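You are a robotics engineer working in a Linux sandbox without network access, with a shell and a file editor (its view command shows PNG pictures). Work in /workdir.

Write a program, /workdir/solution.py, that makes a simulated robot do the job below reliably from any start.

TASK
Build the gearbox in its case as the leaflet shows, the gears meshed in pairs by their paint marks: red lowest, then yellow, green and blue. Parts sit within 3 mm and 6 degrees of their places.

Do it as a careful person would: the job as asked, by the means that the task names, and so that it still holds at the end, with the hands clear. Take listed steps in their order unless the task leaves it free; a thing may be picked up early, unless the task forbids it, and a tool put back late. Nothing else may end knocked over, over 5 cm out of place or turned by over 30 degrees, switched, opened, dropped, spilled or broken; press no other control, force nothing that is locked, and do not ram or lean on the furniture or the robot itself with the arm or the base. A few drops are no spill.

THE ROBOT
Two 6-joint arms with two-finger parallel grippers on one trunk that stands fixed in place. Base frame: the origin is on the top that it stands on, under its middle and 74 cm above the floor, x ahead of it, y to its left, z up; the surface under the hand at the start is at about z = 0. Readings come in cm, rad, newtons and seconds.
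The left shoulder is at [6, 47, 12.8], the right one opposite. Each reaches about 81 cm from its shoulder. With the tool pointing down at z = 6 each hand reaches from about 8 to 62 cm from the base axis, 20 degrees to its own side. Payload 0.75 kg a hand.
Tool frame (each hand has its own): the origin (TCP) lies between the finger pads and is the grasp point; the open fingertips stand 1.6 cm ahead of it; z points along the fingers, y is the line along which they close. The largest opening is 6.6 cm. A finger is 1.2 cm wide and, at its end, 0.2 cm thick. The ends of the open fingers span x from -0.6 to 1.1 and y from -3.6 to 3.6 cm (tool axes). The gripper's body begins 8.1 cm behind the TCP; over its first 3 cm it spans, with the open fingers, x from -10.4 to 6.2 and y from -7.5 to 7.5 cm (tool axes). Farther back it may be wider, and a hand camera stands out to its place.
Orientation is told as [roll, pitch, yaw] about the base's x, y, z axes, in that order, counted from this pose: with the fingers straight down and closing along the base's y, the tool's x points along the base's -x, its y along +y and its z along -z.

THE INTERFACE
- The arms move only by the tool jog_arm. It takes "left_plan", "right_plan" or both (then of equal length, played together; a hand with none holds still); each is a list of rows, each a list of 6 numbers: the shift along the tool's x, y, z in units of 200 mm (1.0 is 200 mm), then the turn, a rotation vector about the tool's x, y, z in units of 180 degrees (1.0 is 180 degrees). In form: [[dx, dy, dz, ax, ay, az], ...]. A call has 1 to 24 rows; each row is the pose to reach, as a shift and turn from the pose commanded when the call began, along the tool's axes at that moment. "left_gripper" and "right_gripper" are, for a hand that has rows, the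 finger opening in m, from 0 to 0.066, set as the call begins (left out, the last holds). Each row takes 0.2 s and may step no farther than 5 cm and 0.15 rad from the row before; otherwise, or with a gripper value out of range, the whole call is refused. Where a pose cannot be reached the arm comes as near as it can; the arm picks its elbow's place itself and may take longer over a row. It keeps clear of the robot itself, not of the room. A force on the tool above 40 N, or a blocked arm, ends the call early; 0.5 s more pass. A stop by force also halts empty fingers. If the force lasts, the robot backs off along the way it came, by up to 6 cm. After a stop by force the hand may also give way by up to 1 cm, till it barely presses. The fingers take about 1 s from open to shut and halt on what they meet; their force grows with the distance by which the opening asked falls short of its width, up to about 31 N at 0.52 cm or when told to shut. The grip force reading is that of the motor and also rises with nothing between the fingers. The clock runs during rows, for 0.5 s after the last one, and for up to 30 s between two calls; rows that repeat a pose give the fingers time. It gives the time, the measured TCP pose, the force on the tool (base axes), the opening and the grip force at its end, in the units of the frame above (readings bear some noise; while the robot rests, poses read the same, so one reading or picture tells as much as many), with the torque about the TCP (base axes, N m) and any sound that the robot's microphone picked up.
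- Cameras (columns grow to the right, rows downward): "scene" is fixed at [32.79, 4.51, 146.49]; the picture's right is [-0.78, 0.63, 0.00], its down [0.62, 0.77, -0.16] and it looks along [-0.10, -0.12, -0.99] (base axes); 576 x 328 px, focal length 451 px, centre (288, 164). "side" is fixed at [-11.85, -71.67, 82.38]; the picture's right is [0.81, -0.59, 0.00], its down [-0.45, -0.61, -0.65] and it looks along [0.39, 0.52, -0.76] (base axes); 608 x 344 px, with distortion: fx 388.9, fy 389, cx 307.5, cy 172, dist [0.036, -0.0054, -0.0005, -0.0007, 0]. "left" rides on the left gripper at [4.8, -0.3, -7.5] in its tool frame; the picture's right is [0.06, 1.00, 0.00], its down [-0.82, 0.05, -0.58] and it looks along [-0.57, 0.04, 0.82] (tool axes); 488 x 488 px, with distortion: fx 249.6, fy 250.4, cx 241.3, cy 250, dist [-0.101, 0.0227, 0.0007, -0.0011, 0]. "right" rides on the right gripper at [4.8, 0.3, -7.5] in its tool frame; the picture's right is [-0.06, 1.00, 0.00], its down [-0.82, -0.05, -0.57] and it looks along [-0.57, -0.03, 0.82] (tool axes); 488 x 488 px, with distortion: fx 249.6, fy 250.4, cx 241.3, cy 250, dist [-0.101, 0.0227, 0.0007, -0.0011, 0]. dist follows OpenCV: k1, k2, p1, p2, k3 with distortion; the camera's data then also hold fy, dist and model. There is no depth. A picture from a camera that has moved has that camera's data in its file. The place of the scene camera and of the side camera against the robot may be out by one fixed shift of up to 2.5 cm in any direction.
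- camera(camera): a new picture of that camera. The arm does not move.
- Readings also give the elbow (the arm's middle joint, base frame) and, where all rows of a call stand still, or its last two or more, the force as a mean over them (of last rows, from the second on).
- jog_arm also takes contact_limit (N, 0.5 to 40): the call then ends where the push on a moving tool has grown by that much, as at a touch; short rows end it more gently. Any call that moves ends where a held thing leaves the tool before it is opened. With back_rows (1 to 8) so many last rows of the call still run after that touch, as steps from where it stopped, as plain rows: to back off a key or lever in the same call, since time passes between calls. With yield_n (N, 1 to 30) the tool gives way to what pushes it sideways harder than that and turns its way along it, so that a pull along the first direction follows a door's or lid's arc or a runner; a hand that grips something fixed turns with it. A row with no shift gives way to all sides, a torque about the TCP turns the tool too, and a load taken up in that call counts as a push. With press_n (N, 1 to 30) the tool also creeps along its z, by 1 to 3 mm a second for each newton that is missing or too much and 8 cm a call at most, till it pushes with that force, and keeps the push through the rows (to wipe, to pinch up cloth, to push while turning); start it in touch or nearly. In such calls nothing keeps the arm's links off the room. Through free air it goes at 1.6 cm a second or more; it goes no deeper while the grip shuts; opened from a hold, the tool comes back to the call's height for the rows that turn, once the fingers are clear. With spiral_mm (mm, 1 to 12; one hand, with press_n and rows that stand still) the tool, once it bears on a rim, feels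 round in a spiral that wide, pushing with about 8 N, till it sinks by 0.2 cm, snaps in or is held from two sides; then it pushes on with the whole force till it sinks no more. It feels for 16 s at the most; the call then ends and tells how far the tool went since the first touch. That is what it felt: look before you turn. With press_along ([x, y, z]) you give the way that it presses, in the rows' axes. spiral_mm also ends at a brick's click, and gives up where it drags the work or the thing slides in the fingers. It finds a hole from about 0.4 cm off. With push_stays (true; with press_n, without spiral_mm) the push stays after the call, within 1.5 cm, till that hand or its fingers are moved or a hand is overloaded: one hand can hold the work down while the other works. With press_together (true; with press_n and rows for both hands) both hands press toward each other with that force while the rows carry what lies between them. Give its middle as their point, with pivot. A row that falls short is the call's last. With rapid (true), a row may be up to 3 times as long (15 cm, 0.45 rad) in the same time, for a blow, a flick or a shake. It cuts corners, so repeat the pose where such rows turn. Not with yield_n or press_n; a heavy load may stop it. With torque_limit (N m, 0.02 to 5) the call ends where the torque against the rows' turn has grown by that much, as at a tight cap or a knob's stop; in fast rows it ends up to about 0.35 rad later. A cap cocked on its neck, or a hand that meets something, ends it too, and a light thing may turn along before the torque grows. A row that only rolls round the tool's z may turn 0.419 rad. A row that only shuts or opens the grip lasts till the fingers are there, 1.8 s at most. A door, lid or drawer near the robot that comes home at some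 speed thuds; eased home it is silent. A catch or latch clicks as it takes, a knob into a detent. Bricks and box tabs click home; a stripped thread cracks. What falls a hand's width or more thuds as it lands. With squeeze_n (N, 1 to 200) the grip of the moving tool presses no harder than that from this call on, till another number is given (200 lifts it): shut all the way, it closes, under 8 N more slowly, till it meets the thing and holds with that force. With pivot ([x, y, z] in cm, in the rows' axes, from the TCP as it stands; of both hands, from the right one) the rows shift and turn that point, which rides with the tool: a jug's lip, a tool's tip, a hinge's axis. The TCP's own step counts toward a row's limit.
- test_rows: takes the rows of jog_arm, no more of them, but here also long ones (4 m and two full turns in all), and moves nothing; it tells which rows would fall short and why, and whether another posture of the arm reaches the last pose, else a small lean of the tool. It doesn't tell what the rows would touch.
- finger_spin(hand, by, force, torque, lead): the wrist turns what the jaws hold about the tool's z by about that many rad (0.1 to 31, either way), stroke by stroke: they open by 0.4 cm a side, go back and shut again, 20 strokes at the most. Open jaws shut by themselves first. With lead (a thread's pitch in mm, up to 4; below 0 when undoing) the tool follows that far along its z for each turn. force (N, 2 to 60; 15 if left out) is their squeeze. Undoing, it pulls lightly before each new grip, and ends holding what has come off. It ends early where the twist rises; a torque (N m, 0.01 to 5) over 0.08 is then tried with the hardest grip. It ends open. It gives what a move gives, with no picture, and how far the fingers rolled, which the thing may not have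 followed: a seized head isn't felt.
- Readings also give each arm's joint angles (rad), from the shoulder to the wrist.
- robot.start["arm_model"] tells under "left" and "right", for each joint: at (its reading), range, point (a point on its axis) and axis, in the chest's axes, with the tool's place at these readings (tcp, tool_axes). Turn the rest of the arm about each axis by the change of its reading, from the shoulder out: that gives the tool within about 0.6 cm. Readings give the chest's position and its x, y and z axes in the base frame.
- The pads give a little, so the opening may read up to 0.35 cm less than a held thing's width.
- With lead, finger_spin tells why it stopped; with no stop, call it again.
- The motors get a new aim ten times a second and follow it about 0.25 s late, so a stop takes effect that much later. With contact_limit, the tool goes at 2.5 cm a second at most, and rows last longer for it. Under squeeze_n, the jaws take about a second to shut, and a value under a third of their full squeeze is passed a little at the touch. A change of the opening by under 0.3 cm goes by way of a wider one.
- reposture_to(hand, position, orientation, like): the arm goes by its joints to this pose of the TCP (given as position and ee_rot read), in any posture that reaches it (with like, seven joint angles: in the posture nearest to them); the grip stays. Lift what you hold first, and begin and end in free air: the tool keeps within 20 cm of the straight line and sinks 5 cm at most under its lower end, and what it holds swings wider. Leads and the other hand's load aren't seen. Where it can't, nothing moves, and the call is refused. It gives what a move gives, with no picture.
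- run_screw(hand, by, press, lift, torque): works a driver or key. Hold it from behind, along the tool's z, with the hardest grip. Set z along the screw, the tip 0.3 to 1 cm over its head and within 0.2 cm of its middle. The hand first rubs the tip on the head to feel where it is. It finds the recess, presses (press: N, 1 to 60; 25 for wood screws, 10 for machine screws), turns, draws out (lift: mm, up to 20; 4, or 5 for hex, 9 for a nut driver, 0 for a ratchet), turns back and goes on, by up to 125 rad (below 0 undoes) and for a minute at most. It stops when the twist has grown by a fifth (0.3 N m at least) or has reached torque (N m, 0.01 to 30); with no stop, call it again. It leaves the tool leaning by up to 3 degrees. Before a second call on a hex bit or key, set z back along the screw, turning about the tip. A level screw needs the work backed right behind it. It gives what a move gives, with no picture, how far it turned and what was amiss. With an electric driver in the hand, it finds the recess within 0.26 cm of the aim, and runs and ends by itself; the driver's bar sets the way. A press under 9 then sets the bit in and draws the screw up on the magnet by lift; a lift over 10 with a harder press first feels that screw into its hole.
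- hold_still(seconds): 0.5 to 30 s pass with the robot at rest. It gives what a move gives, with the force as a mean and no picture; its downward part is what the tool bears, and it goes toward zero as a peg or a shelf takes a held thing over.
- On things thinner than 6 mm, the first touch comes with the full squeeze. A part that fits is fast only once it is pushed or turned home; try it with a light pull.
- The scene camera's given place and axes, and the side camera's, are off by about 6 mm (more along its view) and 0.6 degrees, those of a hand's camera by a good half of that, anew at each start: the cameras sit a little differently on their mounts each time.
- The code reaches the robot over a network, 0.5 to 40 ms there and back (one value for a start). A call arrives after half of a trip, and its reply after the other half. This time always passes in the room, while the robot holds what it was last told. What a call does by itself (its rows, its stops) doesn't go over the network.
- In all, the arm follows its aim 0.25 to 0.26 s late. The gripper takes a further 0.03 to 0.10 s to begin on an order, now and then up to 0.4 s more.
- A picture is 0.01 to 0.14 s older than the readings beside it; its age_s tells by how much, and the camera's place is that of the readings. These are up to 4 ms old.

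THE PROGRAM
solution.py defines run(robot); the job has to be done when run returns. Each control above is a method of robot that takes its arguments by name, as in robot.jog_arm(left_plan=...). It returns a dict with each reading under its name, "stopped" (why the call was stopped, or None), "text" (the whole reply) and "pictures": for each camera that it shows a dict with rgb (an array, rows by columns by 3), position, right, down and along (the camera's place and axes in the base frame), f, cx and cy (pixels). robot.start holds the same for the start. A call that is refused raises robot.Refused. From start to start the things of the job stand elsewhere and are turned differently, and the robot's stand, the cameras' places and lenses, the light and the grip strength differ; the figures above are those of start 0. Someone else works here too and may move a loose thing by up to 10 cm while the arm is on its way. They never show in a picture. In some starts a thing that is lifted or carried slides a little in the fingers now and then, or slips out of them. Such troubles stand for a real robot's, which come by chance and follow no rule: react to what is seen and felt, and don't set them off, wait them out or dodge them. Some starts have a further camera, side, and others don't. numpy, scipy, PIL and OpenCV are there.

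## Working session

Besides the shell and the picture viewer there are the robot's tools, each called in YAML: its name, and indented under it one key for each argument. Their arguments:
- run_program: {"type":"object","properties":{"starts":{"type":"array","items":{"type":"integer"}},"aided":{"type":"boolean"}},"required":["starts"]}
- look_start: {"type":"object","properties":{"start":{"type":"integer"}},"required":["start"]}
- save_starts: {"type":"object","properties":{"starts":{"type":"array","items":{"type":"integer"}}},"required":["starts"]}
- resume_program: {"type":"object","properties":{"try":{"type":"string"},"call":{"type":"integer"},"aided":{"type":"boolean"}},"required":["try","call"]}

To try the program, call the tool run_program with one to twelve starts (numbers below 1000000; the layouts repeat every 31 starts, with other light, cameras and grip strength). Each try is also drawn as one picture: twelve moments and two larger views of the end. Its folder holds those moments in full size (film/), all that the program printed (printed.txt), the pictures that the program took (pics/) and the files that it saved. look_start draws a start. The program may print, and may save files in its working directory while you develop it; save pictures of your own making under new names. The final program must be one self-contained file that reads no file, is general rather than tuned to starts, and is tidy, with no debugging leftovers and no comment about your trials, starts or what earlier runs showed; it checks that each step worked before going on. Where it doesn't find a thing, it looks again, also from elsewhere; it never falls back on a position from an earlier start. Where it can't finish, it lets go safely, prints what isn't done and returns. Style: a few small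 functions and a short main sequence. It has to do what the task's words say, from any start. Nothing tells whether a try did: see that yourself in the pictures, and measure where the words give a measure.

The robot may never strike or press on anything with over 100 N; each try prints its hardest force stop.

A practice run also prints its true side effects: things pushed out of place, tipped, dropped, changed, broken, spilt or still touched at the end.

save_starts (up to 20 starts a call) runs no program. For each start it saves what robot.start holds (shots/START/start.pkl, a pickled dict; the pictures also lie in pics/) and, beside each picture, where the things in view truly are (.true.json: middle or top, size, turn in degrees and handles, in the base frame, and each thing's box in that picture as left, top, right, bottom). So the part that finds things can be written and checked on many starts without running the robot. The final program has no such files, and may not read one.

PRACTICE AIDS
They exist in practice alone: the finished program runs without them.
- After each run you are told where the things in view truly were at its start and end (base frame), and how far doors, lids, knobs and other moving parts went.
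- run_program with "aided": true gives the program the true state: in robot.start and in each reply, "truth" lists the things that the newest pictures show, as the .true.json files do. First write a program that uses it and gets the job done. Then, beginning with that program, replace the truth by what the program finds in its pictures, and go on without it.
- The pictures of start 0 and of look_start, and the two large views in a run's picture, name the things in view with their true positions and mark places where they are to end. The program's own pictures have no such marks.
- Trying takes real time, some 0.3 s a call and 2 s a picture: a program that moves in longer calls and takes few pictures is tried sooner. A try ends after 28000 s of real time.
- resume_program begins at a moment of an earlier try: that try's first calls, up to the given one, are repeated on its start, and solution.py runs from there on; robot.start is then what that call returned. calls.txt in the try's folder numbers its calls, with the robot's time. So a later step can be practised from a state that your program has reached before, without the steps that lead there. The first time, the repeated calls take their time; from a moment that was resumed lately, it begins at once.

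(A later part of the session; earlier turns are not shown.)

```bash
cd /workdir/dev; wc -l src/*.py; cat src/10_geometry.py src/20_arm.py src/30_view.py
```

```text
   99 src/10_geometry.py
  121 src/20_arm.py
  132 src/30_view.py
   83 src/40_case.py
  114 src/45_faces.py
  128 src/50_parts.py
  127 src/60_plan.py
  141 src/70_bench.py
  156 src/80_work.py
 1101 total
"""Builds the gearbox in its case with two arms and their hand cameras.

Lengths are in cm and angles in rad; poses are 4 x 4 matrices in the base frame.
"""
import itertools
from dataclasses import dataclass

import cv2
import numpy as np
from scipy.optimize import linear_sum_assignment
from scipy.spatial.transform import Rotation


class Trouble(Exception):
    """A step did not work."""


# ---------------------------------------------------------------- geometry

X, Y, Z = np.eye(3)
inv, norm = np.linalg.inv, np.linalg.norm
chance = np.random.default_rng(0)


def turn(axis, angle):
    """Turn about x, y or z (0, 1, 2); an array of angles gives an array of poses."""
    i, j = (axis + 1) % 3, (axis + 2) % 3
    pose = np.tile(np.eye(4), np.shape(angle) + (1, 1))
    pose[..., i, i] = pose[..., j, j] = np.cos(angle)
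    pose[..., j, i], pose[..., i, j] = np.sin(angle), -np.sin(angle)
    return pose


def shift(by):
    pose = np.tile(np.eye(4), np.shape(by)[:-1] + (1, 1))
    pose[..., :3, 3] = by
    return pose


def flat(x, y, yaw=0.0, z=0.0):
    return shift([x, y, z]) @ turn(2, yaw)


def twist(vector):
    """The pose of a shift and a rotation vector."""
    pose = shift(vector[..., :3])
    pose[..., :3, :3] = Rotation.from_rotvec(vector[..., 3:]).as_matrix()
    return pose


def between(a, b):
    """The shift and rotation vector that lead from pose a to pose b, in a's axes."""
    step = inv(a) @ b
    return np.concatenate([step[..., :3, 3], Rotation.from_matrix(step[..., :3, :3]).as_rotvec()], -1)


def apply(pose, points):
    moved = np.atleast_2d(points) @ np.swapaxes(pose[..., :3, :3], -1, -2) + pose[..., None, :3, 3]
    return moved[..., 0, :] if np.ndim(points) == 1 else moved


def heading(vector):
    return np.arctan2(vector[1], vector[0])


def wrap(angle, period=2 * np.pi):
    return (angle + period / 2) % period - period / 2


def spokes(count):
    angles = np.arange(count) * 2 * np.pi / count
    return np.c_[np.cos(angles), np.sin(angles), np.zeros(count)]


def square(centre, half, cell):
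    steps = np.arange(-half, half, cell)
    return centre + steps[:, None, None] * X + steps[None, :, None] * Y


def circle(centre, radius, count, facing=1):
    """An outline: rows of a point and the normal there, facing outward (1) or inward (-1)."""
    return np.c_[centre + radius * spokes(count), facing * spokes(count)]


def placed(pose, outline):
    return np.c_[apply(pose, outline[:, :3]), outline[:, 3:] @ pose[:3, :3].T]


def robust_fit(misfit, guess, scale, rounds=6):
    """Least squares in which errors well beyond the scale count for little."""
    values = np.array(guess, float)
    for _ in range(rounds):
        errors = misfit(values)
        slopes = np.array([misfit(values + step) - errors for step in 1e-3 * np.eye(len(values))]) / 1e-3
        weighted = slopes / (1 + errors ** 2 / max(scale, 2 * np.median(np.abs(errors))) ** 2)
        values -= np.linalg.lstsq(weighted @ slopes.T, weighted @ errors, rcond=None)[0]
    return values


# ---------------------------------------------------------------- arms

UPPER_ARM, FOREARM, HAND, ELBOW_CRANK = 30.585, 30.0, 19.97, 0.19596
JOINT_LOW = np.array([-3.0, -1.6, 0.55, -2.9, 0.25, -2.9])
JOINT_HIGH = np.array([3.0, 1.15, 2.95, 2.9, 2.12, 2.9])
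ROW_UNITS = np.repeat([20.0, np.pi], 3)
PINCH = np.array([0.25, 0, 1.1])


def hand(yaw, lean):
    """The tool pointing down, turned by yaw and leaning toward its own camera's side."""
    return turn(2, yaw) @ turn(1, np.pi + lean)


class Arm:
    """One arm. Joints and poses are the true ones: the readings plus calibrated offsets."""

    def __init__(self, robot, side):
        self.robot, self.side = robot, side
        model, chest = robot.start["arm_model"][side], np.array(robot.start["chest position"])
        self.shoulder = chest + model["point"][1]
        self.signs = np.where([1, 0, 0, 1, 0, 1], np.sign(model["axis"][0][2]), 1)
        tool = shift(chest + model["tcp"])
        tool[:3, :3] = np.transpose(model["tool_axes"])
        self.mount = twist(between(tool, camera_pose(robot.start["pictures"][side])))
        self.offsets, self.mount_error = np.zeros((2, 6))
        self.sag = np.array([0, -0.01, -0.012, 0, 0, 0])
        self.white = np.ones(3, np.float32)
        self.part = self.held = None
        self.read(robot.start)
        drooping = self.forward(self.motors + self.sag)
        self.aim = self.inverse(shift(drooping[:3, 3]) @ hand(heading(-drooping[:3, 0]), 0.0))

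    def forward(self, q):
        q = np.moveaxis(q, -1, 0)
        return (shift(self.shoulder) @ turn(2, q[0]) @ turn(1, q[1] + ELBOW_CRANK) @ shift(UPPER_ARM * Z)
                @ turn(1, q[2] - ELBOW_CRANK) @ shift(FOREARM * Z)
                @ turn(2, q[3]) @ turn(1, q[4]) @ turn(2, q[5]) @ shift(HAND * Z))

    def inverse(self, pose):
        x, y, z = np.moveaxis(pose[..., :3, 3] - HAND * pose[..., :3, 2] - self.shoulder, -1, 0)
        cosine = (x * x + y * y + z * z - UPPER_ARM ** 2 - FOREARM ** 2) / (2 * UPPER_ARM * FOREARM)
        bend, waist = np.arccos(np.clip(cosine, -1, 1)), np.arctan2(y, x)
        upper = np.arctan2(np.hypot(x, y), z) - np.arctan2(FOREARM * np.sin(bend), UPPER_ARM + FOREARM * np.cos(bend))
        wrist = turn(1, -upper - bend) @ turn(2, -waist) @ pose
        return np.stack([waist, upper - ELBOW_CRANK, bend + ELBOW_CRANK, np.arctan2(wrist[..., 1, 2], wrist[..., 0, 2]),
                         np.arccos(np.clip(wrist[..., 2, 2], -1, 1)), np.arctan2(wrist[..., 2, 1], -wrist[..., 2, 0])], -1)

    def slack(self, pose):
        """How far the tightest joint is from its end at these poses; negative out of reach."""
        q = self.inverse(pose)
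        return np.minimum(q - JOINT_LOW, JOINT_HIGH - q).min(-1)

    def rates(self, q, point):
        """How a point that rides with the tool moves with each joint."""
        moved = self.forward(np.vstack([q, q + 1e-5 * np.eye(6)])) @ np.r_[point, 1]
        return (moved[1:] - moved[0])[:, :3].T / 1e-5

    def read(self, reply):
        """Takes in a reply; the tool's position is told more finely than the joints and refines them."""
        q = np.delete(reply[self.side + "_joint angles"], 2) * self.signs
        rest = reply[self.side + "_position"] - self.forward(q)[:3, 3]
        self.motors = q + np.linalg.pinv(self.rates(q, np.zeros(3))) @ rest
        self.width = reply[self.side + "_width"]

    @property
    def joints(self):
        return self.motors + self.offsets

    @property
    def pose(self):
        return self.forward(self.joints)

    def send(self, aims, **options):
        """Plays joint aims as rows."""
        for first in range(0, len(aims), 24):
            batch = np.array(aims[first:first + 24])
            rows = between(self.forward(self.aim), self.forward(batch)) / ROW_UNITS
            try:
                reply = self.robot.jog_arm(**{self.side + "_plan": rows.tolist()}, **options)
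            except self.robot.Refused as refusal:
                raise Trouble(f"a move was refused ({refusal})") from refusal
            self.read(reply)
            stopped = reply["stopped"] or ("out of reach" if "out of reach" in reply["text"] else None)
            self.aim = self.motors if stopped else batch[-1]
            if stopped:
                raise Trouble(f"the {self.side} arm was stopped ({stopped})")

    def follow(self, path):
        self.send(path - self.offsets + self.sag)

    def line(self, goal, step=1.5):
        way = between(self.pose, goal)
        count = int(max(norm(way[:3]) / step, norm(way[3:]) / 0.06)) + 1
        self.follow(self.inverse(self.pose @ twist(np.linspace(0, way, count + 1)[1:])))

    def stir(self, aim, width=0.5, swing=0.0):
        """Moves the aim while circling and twisting ever less, which frees the joints of their friction."""
        share = np.arange(1, 9) / 8
        circling = width * np.minimum(2 - 2 * share, 1) * np.exp(8j * np.pi / 3 * share)
        poses = self.forward(self.aim + np.minimum(2 * share, 1)[:, None] * (aim - self.aim))
        centres = shift(apply(poses, PINCH))
        moves = shift(np.c_[circling.real, circling.imag, 0 * share]) @ turn(2, swing * np.sin(2 * np.pi * share))
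        self.send(self.inverse(centres @ moves @ inv(centres) @ poses))

    def settle(self, goal, point=PINCH, within=0.12):
        """Stirs the tool to the goal till a point of it is in place, and so learns the arm's sag."""
        self.line(shift(0.3 * Z) @ goal)
        for _ in range(4):
            self.stir(self.inverse(goal) - self.offsets + self.sag)
            self.sag = np.clip(self.aim - self.motors, -0.04, 0.04)
            if norm((apply(self.pose, point) - apply(goal, point)) * [1, 1, 0.7]) < within:
                return

    def grip(self, width):
        self.send([self.aim], **{self.side + "_gripper": float(np.clip(width / 100, 0, 0.066))})

    def look(self):
        return View(self.robot.camera(camera=self.side)["pictures"][self.side], self)


# ---------------------------------------------------------------- pictures

FINGER_HULL = np.array([[0.95, -0.08, 1.8], [-0.45, -0.08, 1.8], [0.95, 0.5, 1.8], [3.1, 0.2, -3.2],
                        [3.1, 3.2, -3.2], [-3.1, 0.2, -3.2], [-3.1, 0.2, -7.0], [-3.1, 3.2, -7.0]])


def camera_pose(picture):
    pose = shift(picture["position"])
    pose[:3, :3] = Rotation.from_matrix(np.c_[picture["right"], picture["down"], picture["along"]]).as_matrix()
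    return pose


class View:
    """A picture and its camera. What the fingers hide, or the frame cuts off, reads as NaN."""

    def __init__(self, picture, arm=None):
        self.arm, self.pose = arm, camera_pose(picture)
        self.focal = np.float32([picture["f"], picture.get("fy", picture["f"])])
        self.centre = np.float32([picture["cx"], picture["cy"]])
        self.lens = np.float32(picture.get("dist", np.zeros(5)))
        self.rgb = picture["rgb"].astype(np.float32)
        if arm:
            self.motors = arm.inverse(self.pose @ inv(arm.mount))
            self.locate()
            for side in (1, -1):
                corners = self.project(apply(self.tool, (FINGER_HULL + arm.width / 2 * Y) * [1, side, 1]))
                cv2.fillConvexPoly(self.rgb, cv2.convexHull(corners.astype(np.int32)), (np.nan,) * 3)

    def locate(self):
        """Works out where the camera stood from the arm's present calibration."""
        self.tool = self.arm.forward(self.motors + self.arm.offsets)
        self.pose = self.tool @ self.arm.mount @ twist(self.arm.mount_error)

    def project(self, points):
        x, y, depth = np.moveaxis((points - self.pose[:3, 3]) @ self.pose[:3, :3], -1, 0).astype(np.float32, "C")
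        depth = np.maximum(depth, 0.5 * np.sqrt(x * x + y * y) + 1e-6)
        x, y = x / depth, y / depth
        k1, k2, p1, p2, k3 = self.lens
        r = x * x + y * y
        gain = 1 + r * (k1 + r * (k2 + r * k3)) + 2 * (p1 * y + p2 * x)
        return np.stack([x * gain + p2 * r, y * gain + p1 * r], -1) * self.focal + self.centre

    def colours(self, pixels):
        return cv2.remap(self.rgb, pixels.astype(np.float32), None, cv2.INTER_LINEAR, borderValue=(np.nan,) * 3)

    def shows(self, points):
        """The share of these points that is in sight."""
        return np.isfinite(self.colours(self.project(points[None]))).mean()

    def from_above(self, centre, half, cell):
        """The level plane through centre as a square picture, and the place of each of its cells."""
        places = square(centre, half, cell)
        return self.colours(self.project(places)), places

    def edges(self, outline, reach, tint):
        """For each point of an outline, where the tint rises most steeply along its normal.

        Returns the pixels, the normals in the picture and the steepness (0 where nothing is seen).
        """
        points, normals = outline[:, :3], outline[:, 3:]
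        at = self.project(points)
        across = (self.project(points + 0.01 * np.cross(normals, Z)) - at)[:, ::-1] * [1, -1]
        across /= norm(across, axis=1, keepdims=True) + 1e-12
        across *= np.sign(np.sum(across * (self.project(points + 0.01 * normals) - at), 1, keepdims=True))
        steps = np.arange(-reach - 1.25, reach + 1.3, 0.25)
        profile = self.colours(at[:, None] + steps[:, None] * across[:, None]) @ tint
        rise = profile[:, 8:] - profile[:, :-8]
        rise[np.isnan(rise).any(1)] = 0
        best = rise[:, 1:-1].argmax(1) + 1
        before, peak, after = (rise[np.arange(len(at)), best + k] for k in (-1, 0, 1))
        offset = steps[best + 4] + np.clip((before - after) / np.minimum(before + after - 2 * peak, -1e-6), -1, 1) / 8
        return at + offset[:, None] * across, across, np.where(peak >= np.maximum(before, after), peak, 0)


class Match:
    """The edges of a picture that lie near a thing's outline."""

    def __init__(self, view, pose, outline, reach, tint, least):
        pixels, across, steepness = view.edges(placed(pose, outline), reach, tint)
        found = steepness > least
        self.view, self.points, self.pixels, self.across = view, outline[found, :3], pixels[found], across[found]

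    def misfit(self, pose):
        return np.sum((self.view.project(apply(pose, self.points)) - self.pixels) * self.across, 1)


def blur(image, sigma):
    return cv2.GaussianBlur(image, (2 * int(2 * sigma) + 1,) * 2, sigma)


def around(image, radius, count):
    """The image as read at points on a circle round each cell."""
    return np.array([np.roll(image, tuple(np.rint(-radius * spoke[:2]).astype(int)), (0, 1)) for spoke in spokes(count)])


def peaks(score, least, apart, most):
    """The cells of the highest local maxima, best first."""
    score = np.nan_to_num(score, nan=-1e9).astype(np.float32)
    rows, columns = np.nonzero((score > least) & (score == cv2.dilate(score, np.ones((2 * apart + 1,) * 2))))
    order = np.argsort(-score[rows, columns])[:most]
    return rows[order], columns[order]


def polygon(corners, z, spacing):
    """The outline of a level polygon whose corners run anticlockwise."""
    corners = np.c_[corners, np.full(len(corners), z)]
    rows = []
    for a, b in zip(corners, np.roll(corners, -1, 0)):
        count = int(norm(b - a) / spacing) + 1
        rows += [np.r_[a + (b - a) * (k + 0.5) / count, np.cross(b - a, Z) / norm(b - a)] for k in range(count)]
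    return np.array(rows)


def search_outline(view, outline, centre, half, cell, yaws):
    """The level pose at which the picture's edges best run along an outline, and how well (up to 1)."""
    image, places = view.from_above(np.r_[centre[:2], outline[0, 2]], half, cell)
    along_x, along_y = np.gradient(blur(np.log(image + 15), 0.8), axis=(0, 1))
    field = np.nan_to_num(((along_x + 1j * along_y) ** 2).mean(2))
    field /= np.abs(field) + 0.025 ** 2
    size = int(norm(outline[:, :2], axis=1).max() / cell) + 1
    best = (-1, None)
    for yaw in yaws:
        turned = placed(turn(2, yaw), outline)
        kernel = np.zeros((2 * size + 1,) * 2, complex)
        np.add.at(kernel, tuple(np.rint(turned[:, :2].T / cell).astype(int) + size), (turned[:, 3:5] @ [1, 1j]) ** 2)
        score = sum(cv2.filter2D(part(field).copy(), -1, part(kernel) / len(outline), borderType=cv2.BORDER_CONSTANT)
                    for part in (np.real, np.imag))
        if score.max() > best[0]:
            best = score.max(), flat(*places.reshape(-1, 3)[score.argmax(), :2], yaw)
    return best
```

```bash
cd /workdir/dev; cat src/40_case.py src/45_faces.py src/50_parts.py
```

```text
# ---------------------------------------------------------------- the case, and calibration on it

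GREY = np.full(3, 1 / 3, np.float32)
RIM_TOP, BOSS_TOP, POCKET_FLOOR = 5.8, 4.67, 4.1
INPUT_AXIS, OUTPUT_AXIS, DRUM_AXIS = (0.0, 2.2), (0.0, -2.2), (5.6, 0.8)
RIM = np.array([[-7.149, -6.592], [-7.8, -3.25], [-8.002, 0.273], [-7.75, 3.7], [-6.770, 7.050], [-4.7, 9.4],
                [-1.052, 10.281], [2.55, 9.8], [5.212, 7.870], [8.6, 5.95], [10.244, 3.452], [10.5, 0.2],
                [9.489, -3.294], [7.0, -5.8], [4.579, -8.179], [1.65, -9.8], [-1.819, -10.245], [-5.3, -9.15]])
BOLT_HOLES = RIM[::2]
CLAMPS = list(itertools.product((-4.5, 4.5), (-11.3, -9.8, 9.8, 11.3), [1.6]))
RIM_OUTLINE = np.vstack([circle([x, y, RIM_TOP], radius, 16, facing) for x, y in BOLT_HOLES
                         for radius, facing in ((0.297, 1), (0.728, -1))])
BOSS_OUTLINE = np.vstack([circle([*axis, BOSS_TOP], radius, 32, facing) for axis, radii in (
    (INPUT_AXIS, (1.776, 2.464)), (OUTPUT_AXIS, (2.024, 2.712)), (DRUM_AXIS, (0.602, 1.602)))
    for radius, facing in zip(radii, (1, -1))])
CASE_OUTLINE = np.vstack([RIM_OUTLINE, BOSS_OUTLINE])
CALIBRATION_SPREAD = np.array([0.02, 0.01, 0.015, 0.08, 0.03, 0.08, 0.3, 0.3, 0.3, 0.008, 0.008, 0.008])


def dark_holes(view, centre, half):
    """The places of small dark holes at the height of the case's rim."""
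    image, places = view.from_above(np.r_[centre[:2], RIM_TOP], half, 0.08)
    grey = blur(image @ GREY, 1.2)
    collar = around(grey, 0.5 / 0.08, 8).min(0)
    return places[peaks((collar - grey) / (collar + 10), 0.1, 10, 50)]


def match_bolt_holes(holes, near=None):
    """Lays the pattern of bolt holes over seen holes; returns the case's pose and the matched pairs."""
    seen, model = holes[:, 0] + 1j * holes[:, 1], BOLT_HOLES @ [1, 1j]
    a, b, i, j = np.ix_(*map(range, (len(seen), len(seen), 9, 9)))
    spin = (seen[a] - seen[b]) / (model[i] - model[j] + 1e-9)
    origin = seen[a] - spin * model[i]
    likely = (np.abs(np.abs(spin) - 1) < 0.09) & (i < j)
    if near is not None:
        likely &= (np.abs(origin - near[:2, 3] @ [1, 1j]) < 5) & (np.abs(spin - near[:2, 0] @ [1, 1j]) < 0.35)
    if not likely.any():
        return None, [], []
    spin, origin = spin[likely], origin[likely]
    gaps = np.abs((origin[:, None] + spin[:, None] * model)[..., None] - seen)
    best = np.clip(1 - gaps.min(2) ** 2 / 0.5, 0, 1).sum(1).argmax()
    pairs = np.flatnonzero(gaps[best].min(1) < 0.7)
    pose = flat(origin[best].real, origin[best].imag, np.angle(spin[best]))
    return pose, np.c_[BOLT_HOLES[pairs], np.full(len(pairs), RIM_TOP)], holes[gaps[best].argmin(1)[pairs]]


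@dataclass
class Sighting:
    """Points of a thing and the pixels at which a picture shows them."""
    view: View
    points: np.ndarray
    pixels: np.ndarray

    def misfit(self, pose):
        return (self.view.project(apply(pose, self.points)) - self.pixels).ravel()


def adjust(arms, things, scale):
    """Fits the arms' joint offsets and camera mounts to (pose, matches) of level things; returns their poses."""
    views = {match.view for _, matches in things for match in matches}
    count = 12 * len(arms)

    def adopt(values):
        for arm, own in zip(arms, values[:count].reshape(-1, 2, 6)):
            arm.offsets, arm.mount_error = own
        for view in views:
            view.locate()
        return [pose @ flat(*move) for (pose, _), move in zip(things, values[count:].reshape(-1, 3))]

    def misfit(values):
        errors = [match.misfit(pose) for pose, (_, matches) in zip(adopt(values), things) for match in matches]
        return np.concatenate(errors + [0.4 * values[:count] / np.tile(CALIBRATION_SPREAD, len(arms)), 0.01 * values[count:]])

    guess = np.concatenate([np.r_[arm.offsets, arm.mount_error] for arm in arms] + [np.zeros(3 * len(things))])
    return adopt(robust_fit(misfit, guess, scale))



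def white_of(views, case):
    """The colour that the case's grey floor has in these views."""
    floor = apply(case, 5.5 * spokes(60) + 2.5 * Z)[None]
    return np.nanmedian([view.colours(view.project(floor)) for view in views], (0, 1, 2))


# ---------------------------------------------------------------- recognising things

HUES = {"red": 0.1, "yellow": 0.68, "green": 2.35, "blue": -2.6}


def known_mean(values):
    return np.nansum(values, 1, keepdims=True) / (np.isfinite(values).sum(1, keepdims=True, dtype=np.float32) + 1e-6)


@dataclass(eq=False)
class Face:
    """How a thing looks: points on it, how strongly each shows a tint (-1 to 1), and which way each faces."""
    tint: str
    points: np.ndarray
    values: np.ndarray
    weight: float = 1.0
    faint: float = 0.03
    normals: np.ndarray = None

    def strength(self, view, places):
        """The tint as seen at these places: a hue, lightness, or sameness with the face's own colour."""
        rgb = view.colours(view.project(places)) / view.arm.white
        if self.tint == "light":
            return np.log(rgb @ GREY + 0.15) / 2
        if self.tint == "plain":
            rgb = np.log(rgb + 0.15)
            rgb -= known_mean(rgb[:, self.values > 0.9])
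            return 0.2 / (1 + 40 * np.sum((2 * rgb - rgb.mean(-1, keepdims=True)) ** 2, -1))
        phases = np.float32(np.arange(3) * 2 * np.pi / 3 - HUES[self.tint])
        return np.maximum(rgb @ np.cos(phases) - 1.5 * np.abs(rgb @ np.sin(phases)), 0)

    def likeness(self, view, poses):
        """For each pose, the correlation between this face and the picture."""
        seen = self.strength(view, apply(poses, self.points))
        if self.normals is not None:
            eyes = apply(inv(poses), view.pose[:3, 3])
            seen[eyes @ self.normals.T < 0.3 * norm(eyes, axis=1, keepdims=True)] = np.nan
        seen, values = np.nan_to_num(seen - known_mean(seen)), self.values - self.values.mean()
        return seen @ values / norm(values) / np.sqrt(np.sum(seen ** 2 + self.faint ** 2, 1))

    def candidates(self, view, centre, half):
        """The places round centre where the picture resembles this level face."""
        cell, lift = 0.16, self.points[0, 2] * Z
        places = square(centre, half, cell)
        seen, values = np.nan_to_num(self.strength(view, places + lift)), self.values - self.values.mean()
        bins = (np.arange(-32, 34) - 0.5) * cell
        even, signed = (np.histogram2d(*self.points[:, :2].T, bins, weights=w)[0] / len(values) for w in (None, values))
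        spread = np.sqrt(cv2.filter2D(seen ** 2, -1, even) - cv2.filter2D(seen, -1, even) ** 2 + self.faint ** 2)
        return places[peaks(cv2.filter2D(seen, -1, signed) / values.std() / spread, 0.4, 8, 8)]


def scatter(inner, outer, z, count=200):
    """Points strewn evenly between two radii, with their radii and bearings."""
    radii, angles = np.linspace(max(inner, 0), outer, count), np.arange(count) * np.pi * (3 - 5 ** 0.5)
    return np.c_[radii * np.cos(angles), radii * np.sin(angles), np.broadcast_to(z, count)], radii, angles


def ring(tint, inner, outer, z, margin=0.3, centre=(0, 0), sign=1):
    points, radii, _ = scatter(inner - margin, outer + margin, z)
    depth = np.minimum(radii - inner, outer - radii)
    return Face(tint, points + [*centre, 0], sign * np.clip(4 * depth / margin, -1, 1))


def slab(tint, length, width, pose, margin, weight=1.0):
    points = scatter(0, np.hypot(length, width) / 2 + margin, 0, 800)[0]
    depth = np.min([length / 2, width / 2] - np.abs(points[:, :2]), 1)
    near = np.abs(depth) < margin
    return Face(tint, apply(pose, points[near]), np.clip(4 * depth[near] / margin, -1, 1), weight)


def teeth(radius, count, z):
    points, _, angles = scatter(radius - 0.4, radius - 0.15, z)
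    return Face("light", points, np.cos(count * angles), 0.5)


def shade(own, beside, sign):
    """Bright steel (1) or dark steel (-1), judged against what lies beside it."""
    return Face("light", np.vstack([own, beside]), sign * np.repeat([1, -1], [len(own), len(beside)]), 0.3, 0.3)


def ridge():
    """The ridge of a washer's rest, where the washer doesn't hide it."""
    points, radii, _ = scatter(0.3, 2.2, 0, 900)
    points = points[(np.abs(points[:, 0]) < 0.85) & (np.abs(radii - 1.2) > 0.45)]
    return Face("light", points, np.clip(10 * (0.57 - np.abs(points[:, 0])), -1, 1), 0.5)


def drum_skin():
    """The drum's two dark wavy grooves, its dark upper end and its light lower end."""
    side, _, angles = scatter(1.9, 1.9, np.linspace(2.4, 7.2, 500), 500)
    grooves = [z + 0.42 * np.clip(2 * wave(2 * angles), -1, 1) for z, wave in ((3.46, np.sin), (6.12, np.cos))]
    values = np.clip(6 * (np.abs(side[:, 2] - grooves).min(0) - 0.27), -1, 1)
    ends = np.repeat([-1, 1], 30)
    return Face("light", np.vstack([side, *(scatter(0.9, 1.4, z, 30)[0] for z in (1.0, 8.6))]), np.r_[values, -ends],
                normals=np.vstack([side * [1, 1, 0] / 1.9, ends[:, None] * Z]))


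def best_pose(views, faces, frame, spread, inner=np.eye(4), tries=100):
    """Narrows down on the shift and turn of a frame at which the faces of a thing in it fit best.

    Returns the likeness and the thing's pose.
    """
    def score(moves):
        poses = frame @ twist(moves) @ inner
        return sum(face.weight * face.likeness(view, poses) for face in faces for view in views)

    moves = chance.uniform(-1, 1, (3 * tries, 6)) * spread
    for share in (0.2, 0.1, 0.05, 0.025, 0.012):
        best = moves[np.argsort(-score(moves))[:5]]
        moves = np.vstack([best, np.repeat(best, tries // 5, 0) + chance.normal(0, share, (tries, 6)) * spread])
    scores = score(moves) / len(views) / sum(face.weight for face in faces)
    return scores.max(), frame @ twist(moves[scores.argmax()]) @ inner


# ---------------------------------------------------------------- the parts

@dataclass
class Holder:
    """What a part is laid out on; its faces are in the part's frame."""
    lift: float
    radius: float
    top: float
    faces: list


@dataclass(eq=False)
class Part:
    """A part. Its frame has the origin in the middle of its foot, and z up."""
    name: str
    axis: tuple         # where it belongs in the case
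    radius: float       # where the fingers take it
    height: float
    pinch: float        # how far above its foot they take it
    entry: float        # the height of its foot where it meets its pocket or shaft
    seat: float         # the height of its foot when it is home
    faces: list         # what locates it
    traits: list = ()   # what tells it from its like
    period: float = 0   # the turn after which it looks the same; 0 if it is round
    holder: Holder = None
    solids: list = None  # the upright cylinders it is made of: x, y, top and radius
    grips: list = None   # where it may be taken: x, y and the hand's yaw

    def __post_init__(self):
        self.solids = np.array(self.solids or [(0, 0, self.height, self.radius)])
        self.grips = np.array(self.grips or [(0, 0, yaw) for yaw in YAWS])

    def points(self):
        return np.vstack([[x, y, z] + radius * np.vstack([spokes(8), spokes(4) / 3]) for x, y, top, radius in self.solids
                          for z in np.arange(0, top, 2.5)])


YAWS = np.radians(np.arange(-180, 180, 10))
BLOCK = Holder(0.4, 4.3, 3.0, [slab("yellow", 7, 6, shift(2.6 * Z), 0.9)])
BLOCK_BLOB = ring("yellow", -9, 3.7, 2.6, margin=1.2)
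REST = Holder(1.4, 3.0, 0.3, [slab("blue", 4.6, 4.6, shift(-1.1 * Z), 0.6, 0.5), ridge()])
LEAFLET_SLOPE = np.pi / 3
LEAFLET = slab("light", 30, 42, shift(0.5 * Z) @ turn(1, -LEAFLET_SLOPE) @ shift(15 * X), 2.5)
PLATE_BORES = np.array([DRUM_AXIS, INPUT_AXIS, OUTPUT_AXIS]) - DRUM_AXIS
PLATE_MIDDLE = np.array([-4.1, -0.5])


def bearing(name, axis, radius, seal):
    return Part(name + " ball bearing", axis, radius, 1.1, 0.95, BOSS_TOP, POCKET_FLOOR, [ring("red", *seal, 1.1)])


def shaft(name, axis, radius, length, steel):
    body = shade(scatter(0, 0.3, np.linspace(7, length - 1, 30), 30)[0], scatter(2, 2.5, 2.6, 30)[0], steel)
    return Part(name + " shaft", axis, radius, length, length - 2.5, 5.2, 1.8,
                [ring("plain", -1, radius - 0.04, length)], [body], np.pi, BLOCK)


def gear(colour, level, on, count, paint, steel):
    radius = (count + 1.5) / 10
    body = shade(scatter(1.4, radius - 0.3, 1.4, 30)[0], scatter(radius + 0.7, radius + 1, 0, 30)[0], steel)
    return Part(f"{colour} marked {on.name.split()[0]} gear", on.axis, radius, 1.4, 0.8, on.seat + on.height, 5.2 + 1.7 * level,
                [ring(colour, paint, 1.25, 1.62)], [teeth(radius, count, 1.4), body], 2 * np.pi / count)


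def washer(name, on, inner, outer):
    return Part(name + " shaft washer", on.axis, outer, 0.2, 0.22, on.seat + on.height, 12.0,
                [ring("yellow", inner, outer, 0.15)], [], np.pi, REST, grips=[(0, 0, yaw) for yaw in YAWS if abs(np.cos(yaw)) < 0.4])


BEARINGS = [bearing("small", INPUT_AXIS, 1.75, (1.07, 1.41)), bearing("large", OUTPUT_AXIS, 2.0, (1.175, 1.67))]
SHAFTS = [shaft("input", INPUT_AXIS, 0.75, 13.2, 1), shaft("output", OUTPUT_AXIS, 0.85, 12.0, -1)]
GEAR_PAIRS = [[gear(colour, level, SHAFTS[0], 16 + 3 * level, 0.78, 1), gear(colour, level, SHAFTS[1], 28 - 3 * level, 0.96, -1)]
              for level, colour in enumerate(HUES)]
WASHERS = [washer("small", SHAFTS[0], 0.75, 1.365), washer("large", SHAFTS[1], 0.85, 1.46)]
DRUM = Part("selector drum", DRUM_AXIS, 1.9, 10.2, 7.6, BOSS_TOP, 3.7, [ring("light", 0.6, 1.55, 8.6, 0.35, sign=-1)],
            solids=[(0, 0, 8.5, 1.9), (0, 0, 10.2, 0.6)])
PLATE = Part("bearing plate", DRUM_AXIS, 1.53, 0.9, 0.65, 15.0, 12.2,
             [ring("yellow", outer - 0.36, outer, 0.8, centre=bore) for bore, outer in zip(PLATE_BORES, (0.92, 1.07, 1.17))],
             period=2 * np.pi, solids=[(x, y, 0.9, 1.7) for x, y in PLATE_BORES],
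             grips=[(*bore, heading(bore - PLATE_MIDDLE) + flip + off)
                    for bore in PLATE_BORES for flip in (0, np.pi) for off in (-0.15, 0, 0.15)])
SPARE_BLOCK = Part("empty block", None, 0, 0, 0, 0, 0, [ring("light", -1, 0.55, 2.6, 0.7, sign=-1)], [], np.pi, BLOCK)
STEPS = [BEARINGS, SHAFTS, *GEAR_PAIRS, WASHERS, [DRUM], [PLATE]]
PARTS = [part for number, step in enumerate(STEPS) for part in (step[::-1] if number % 2 else step)]


def groups(places, apart):
    """For each place, the number of the first place that lies near it."""
    places = np.reshape(places, (-1, 3))
    return np.array([np.argmax(norm((places - place)[:, :2], axis=1) < apart) for place in places], int)


def appraise(view, part, place, reach):
    """How well the part, as it is laid out, fits near this place; and its pose."""
    faces = [*part.faces, *part.traits, *(part.holder.faces if part.holder else [])]
    return best_pose([view], faces, shift(place), [reach, reach, 0, 0, 0, part.period / 2], tries=40 + 20 * int(part.period))


def finds_of(views, part):
    """The likeness and pose of the part at each place where the views may show it."""
    face, reach = (BLOCK_BLOB, 1.2) if part.holder is BLOCK else (part.faces[0], 0.4)
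    lift = part.holder.lift if part.holder else 0
    places = np.vstack([face.candidates(view, np.r_[view.tool[:2, 3], lift], 24) for view in views])
    group = groups(places, 2)
    for place in (np.median(places[group == k], 0) for k in set(group)):
        witnesses = [view for view in views if view.shows(place + part.faces[0].points) > 0.9]
        witnesses.sort(key=lambda view: norm((view.pose[:3, 3] - place) * [1.5, 1.5, 1]))
        fits = [appraise(view, part, place, reach) for view in witnesses[:4]]
        if fits:
            yield np.mean(sorted(score for score, _ in fits)[-3:]), max(fits, key=lambda fit: fit[0])[1]


def find_parts(views, parts):
    """Gives each part the place that suits it best, no place twice."""
    finds = [(row, *find) for row, part in enumerate(parts) for find in finds_of(views, part) if find[0] > 0.3]
    finds.sort(key=lambda find: find[1])
    scores, poses = np.zeros((len(parts), len(finds))), {}
    for (row, score, pose), spot in zip(finds, groups([pose[:3, 3] for *_, pose in finds], 3)):
        scores[row, spot], poses[row, spot] = score - 0.3, pose
    return {parts[pair[0]]: poses[pair] for pair in zip(*linear_sum_assignment(-scores)) if pair in poses}


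def find_leaflet(views, case):
    frame = case @ shift(20 * X)
    witnesses = sorted(views, key=lambda view: -view.shows(apply(frame, LEAFLET.points)))[:16]
    return best_pose(witnesses, [LEAFLET], frame, [9, 20, 0, 0, 0, 0.35], tries=250)
```

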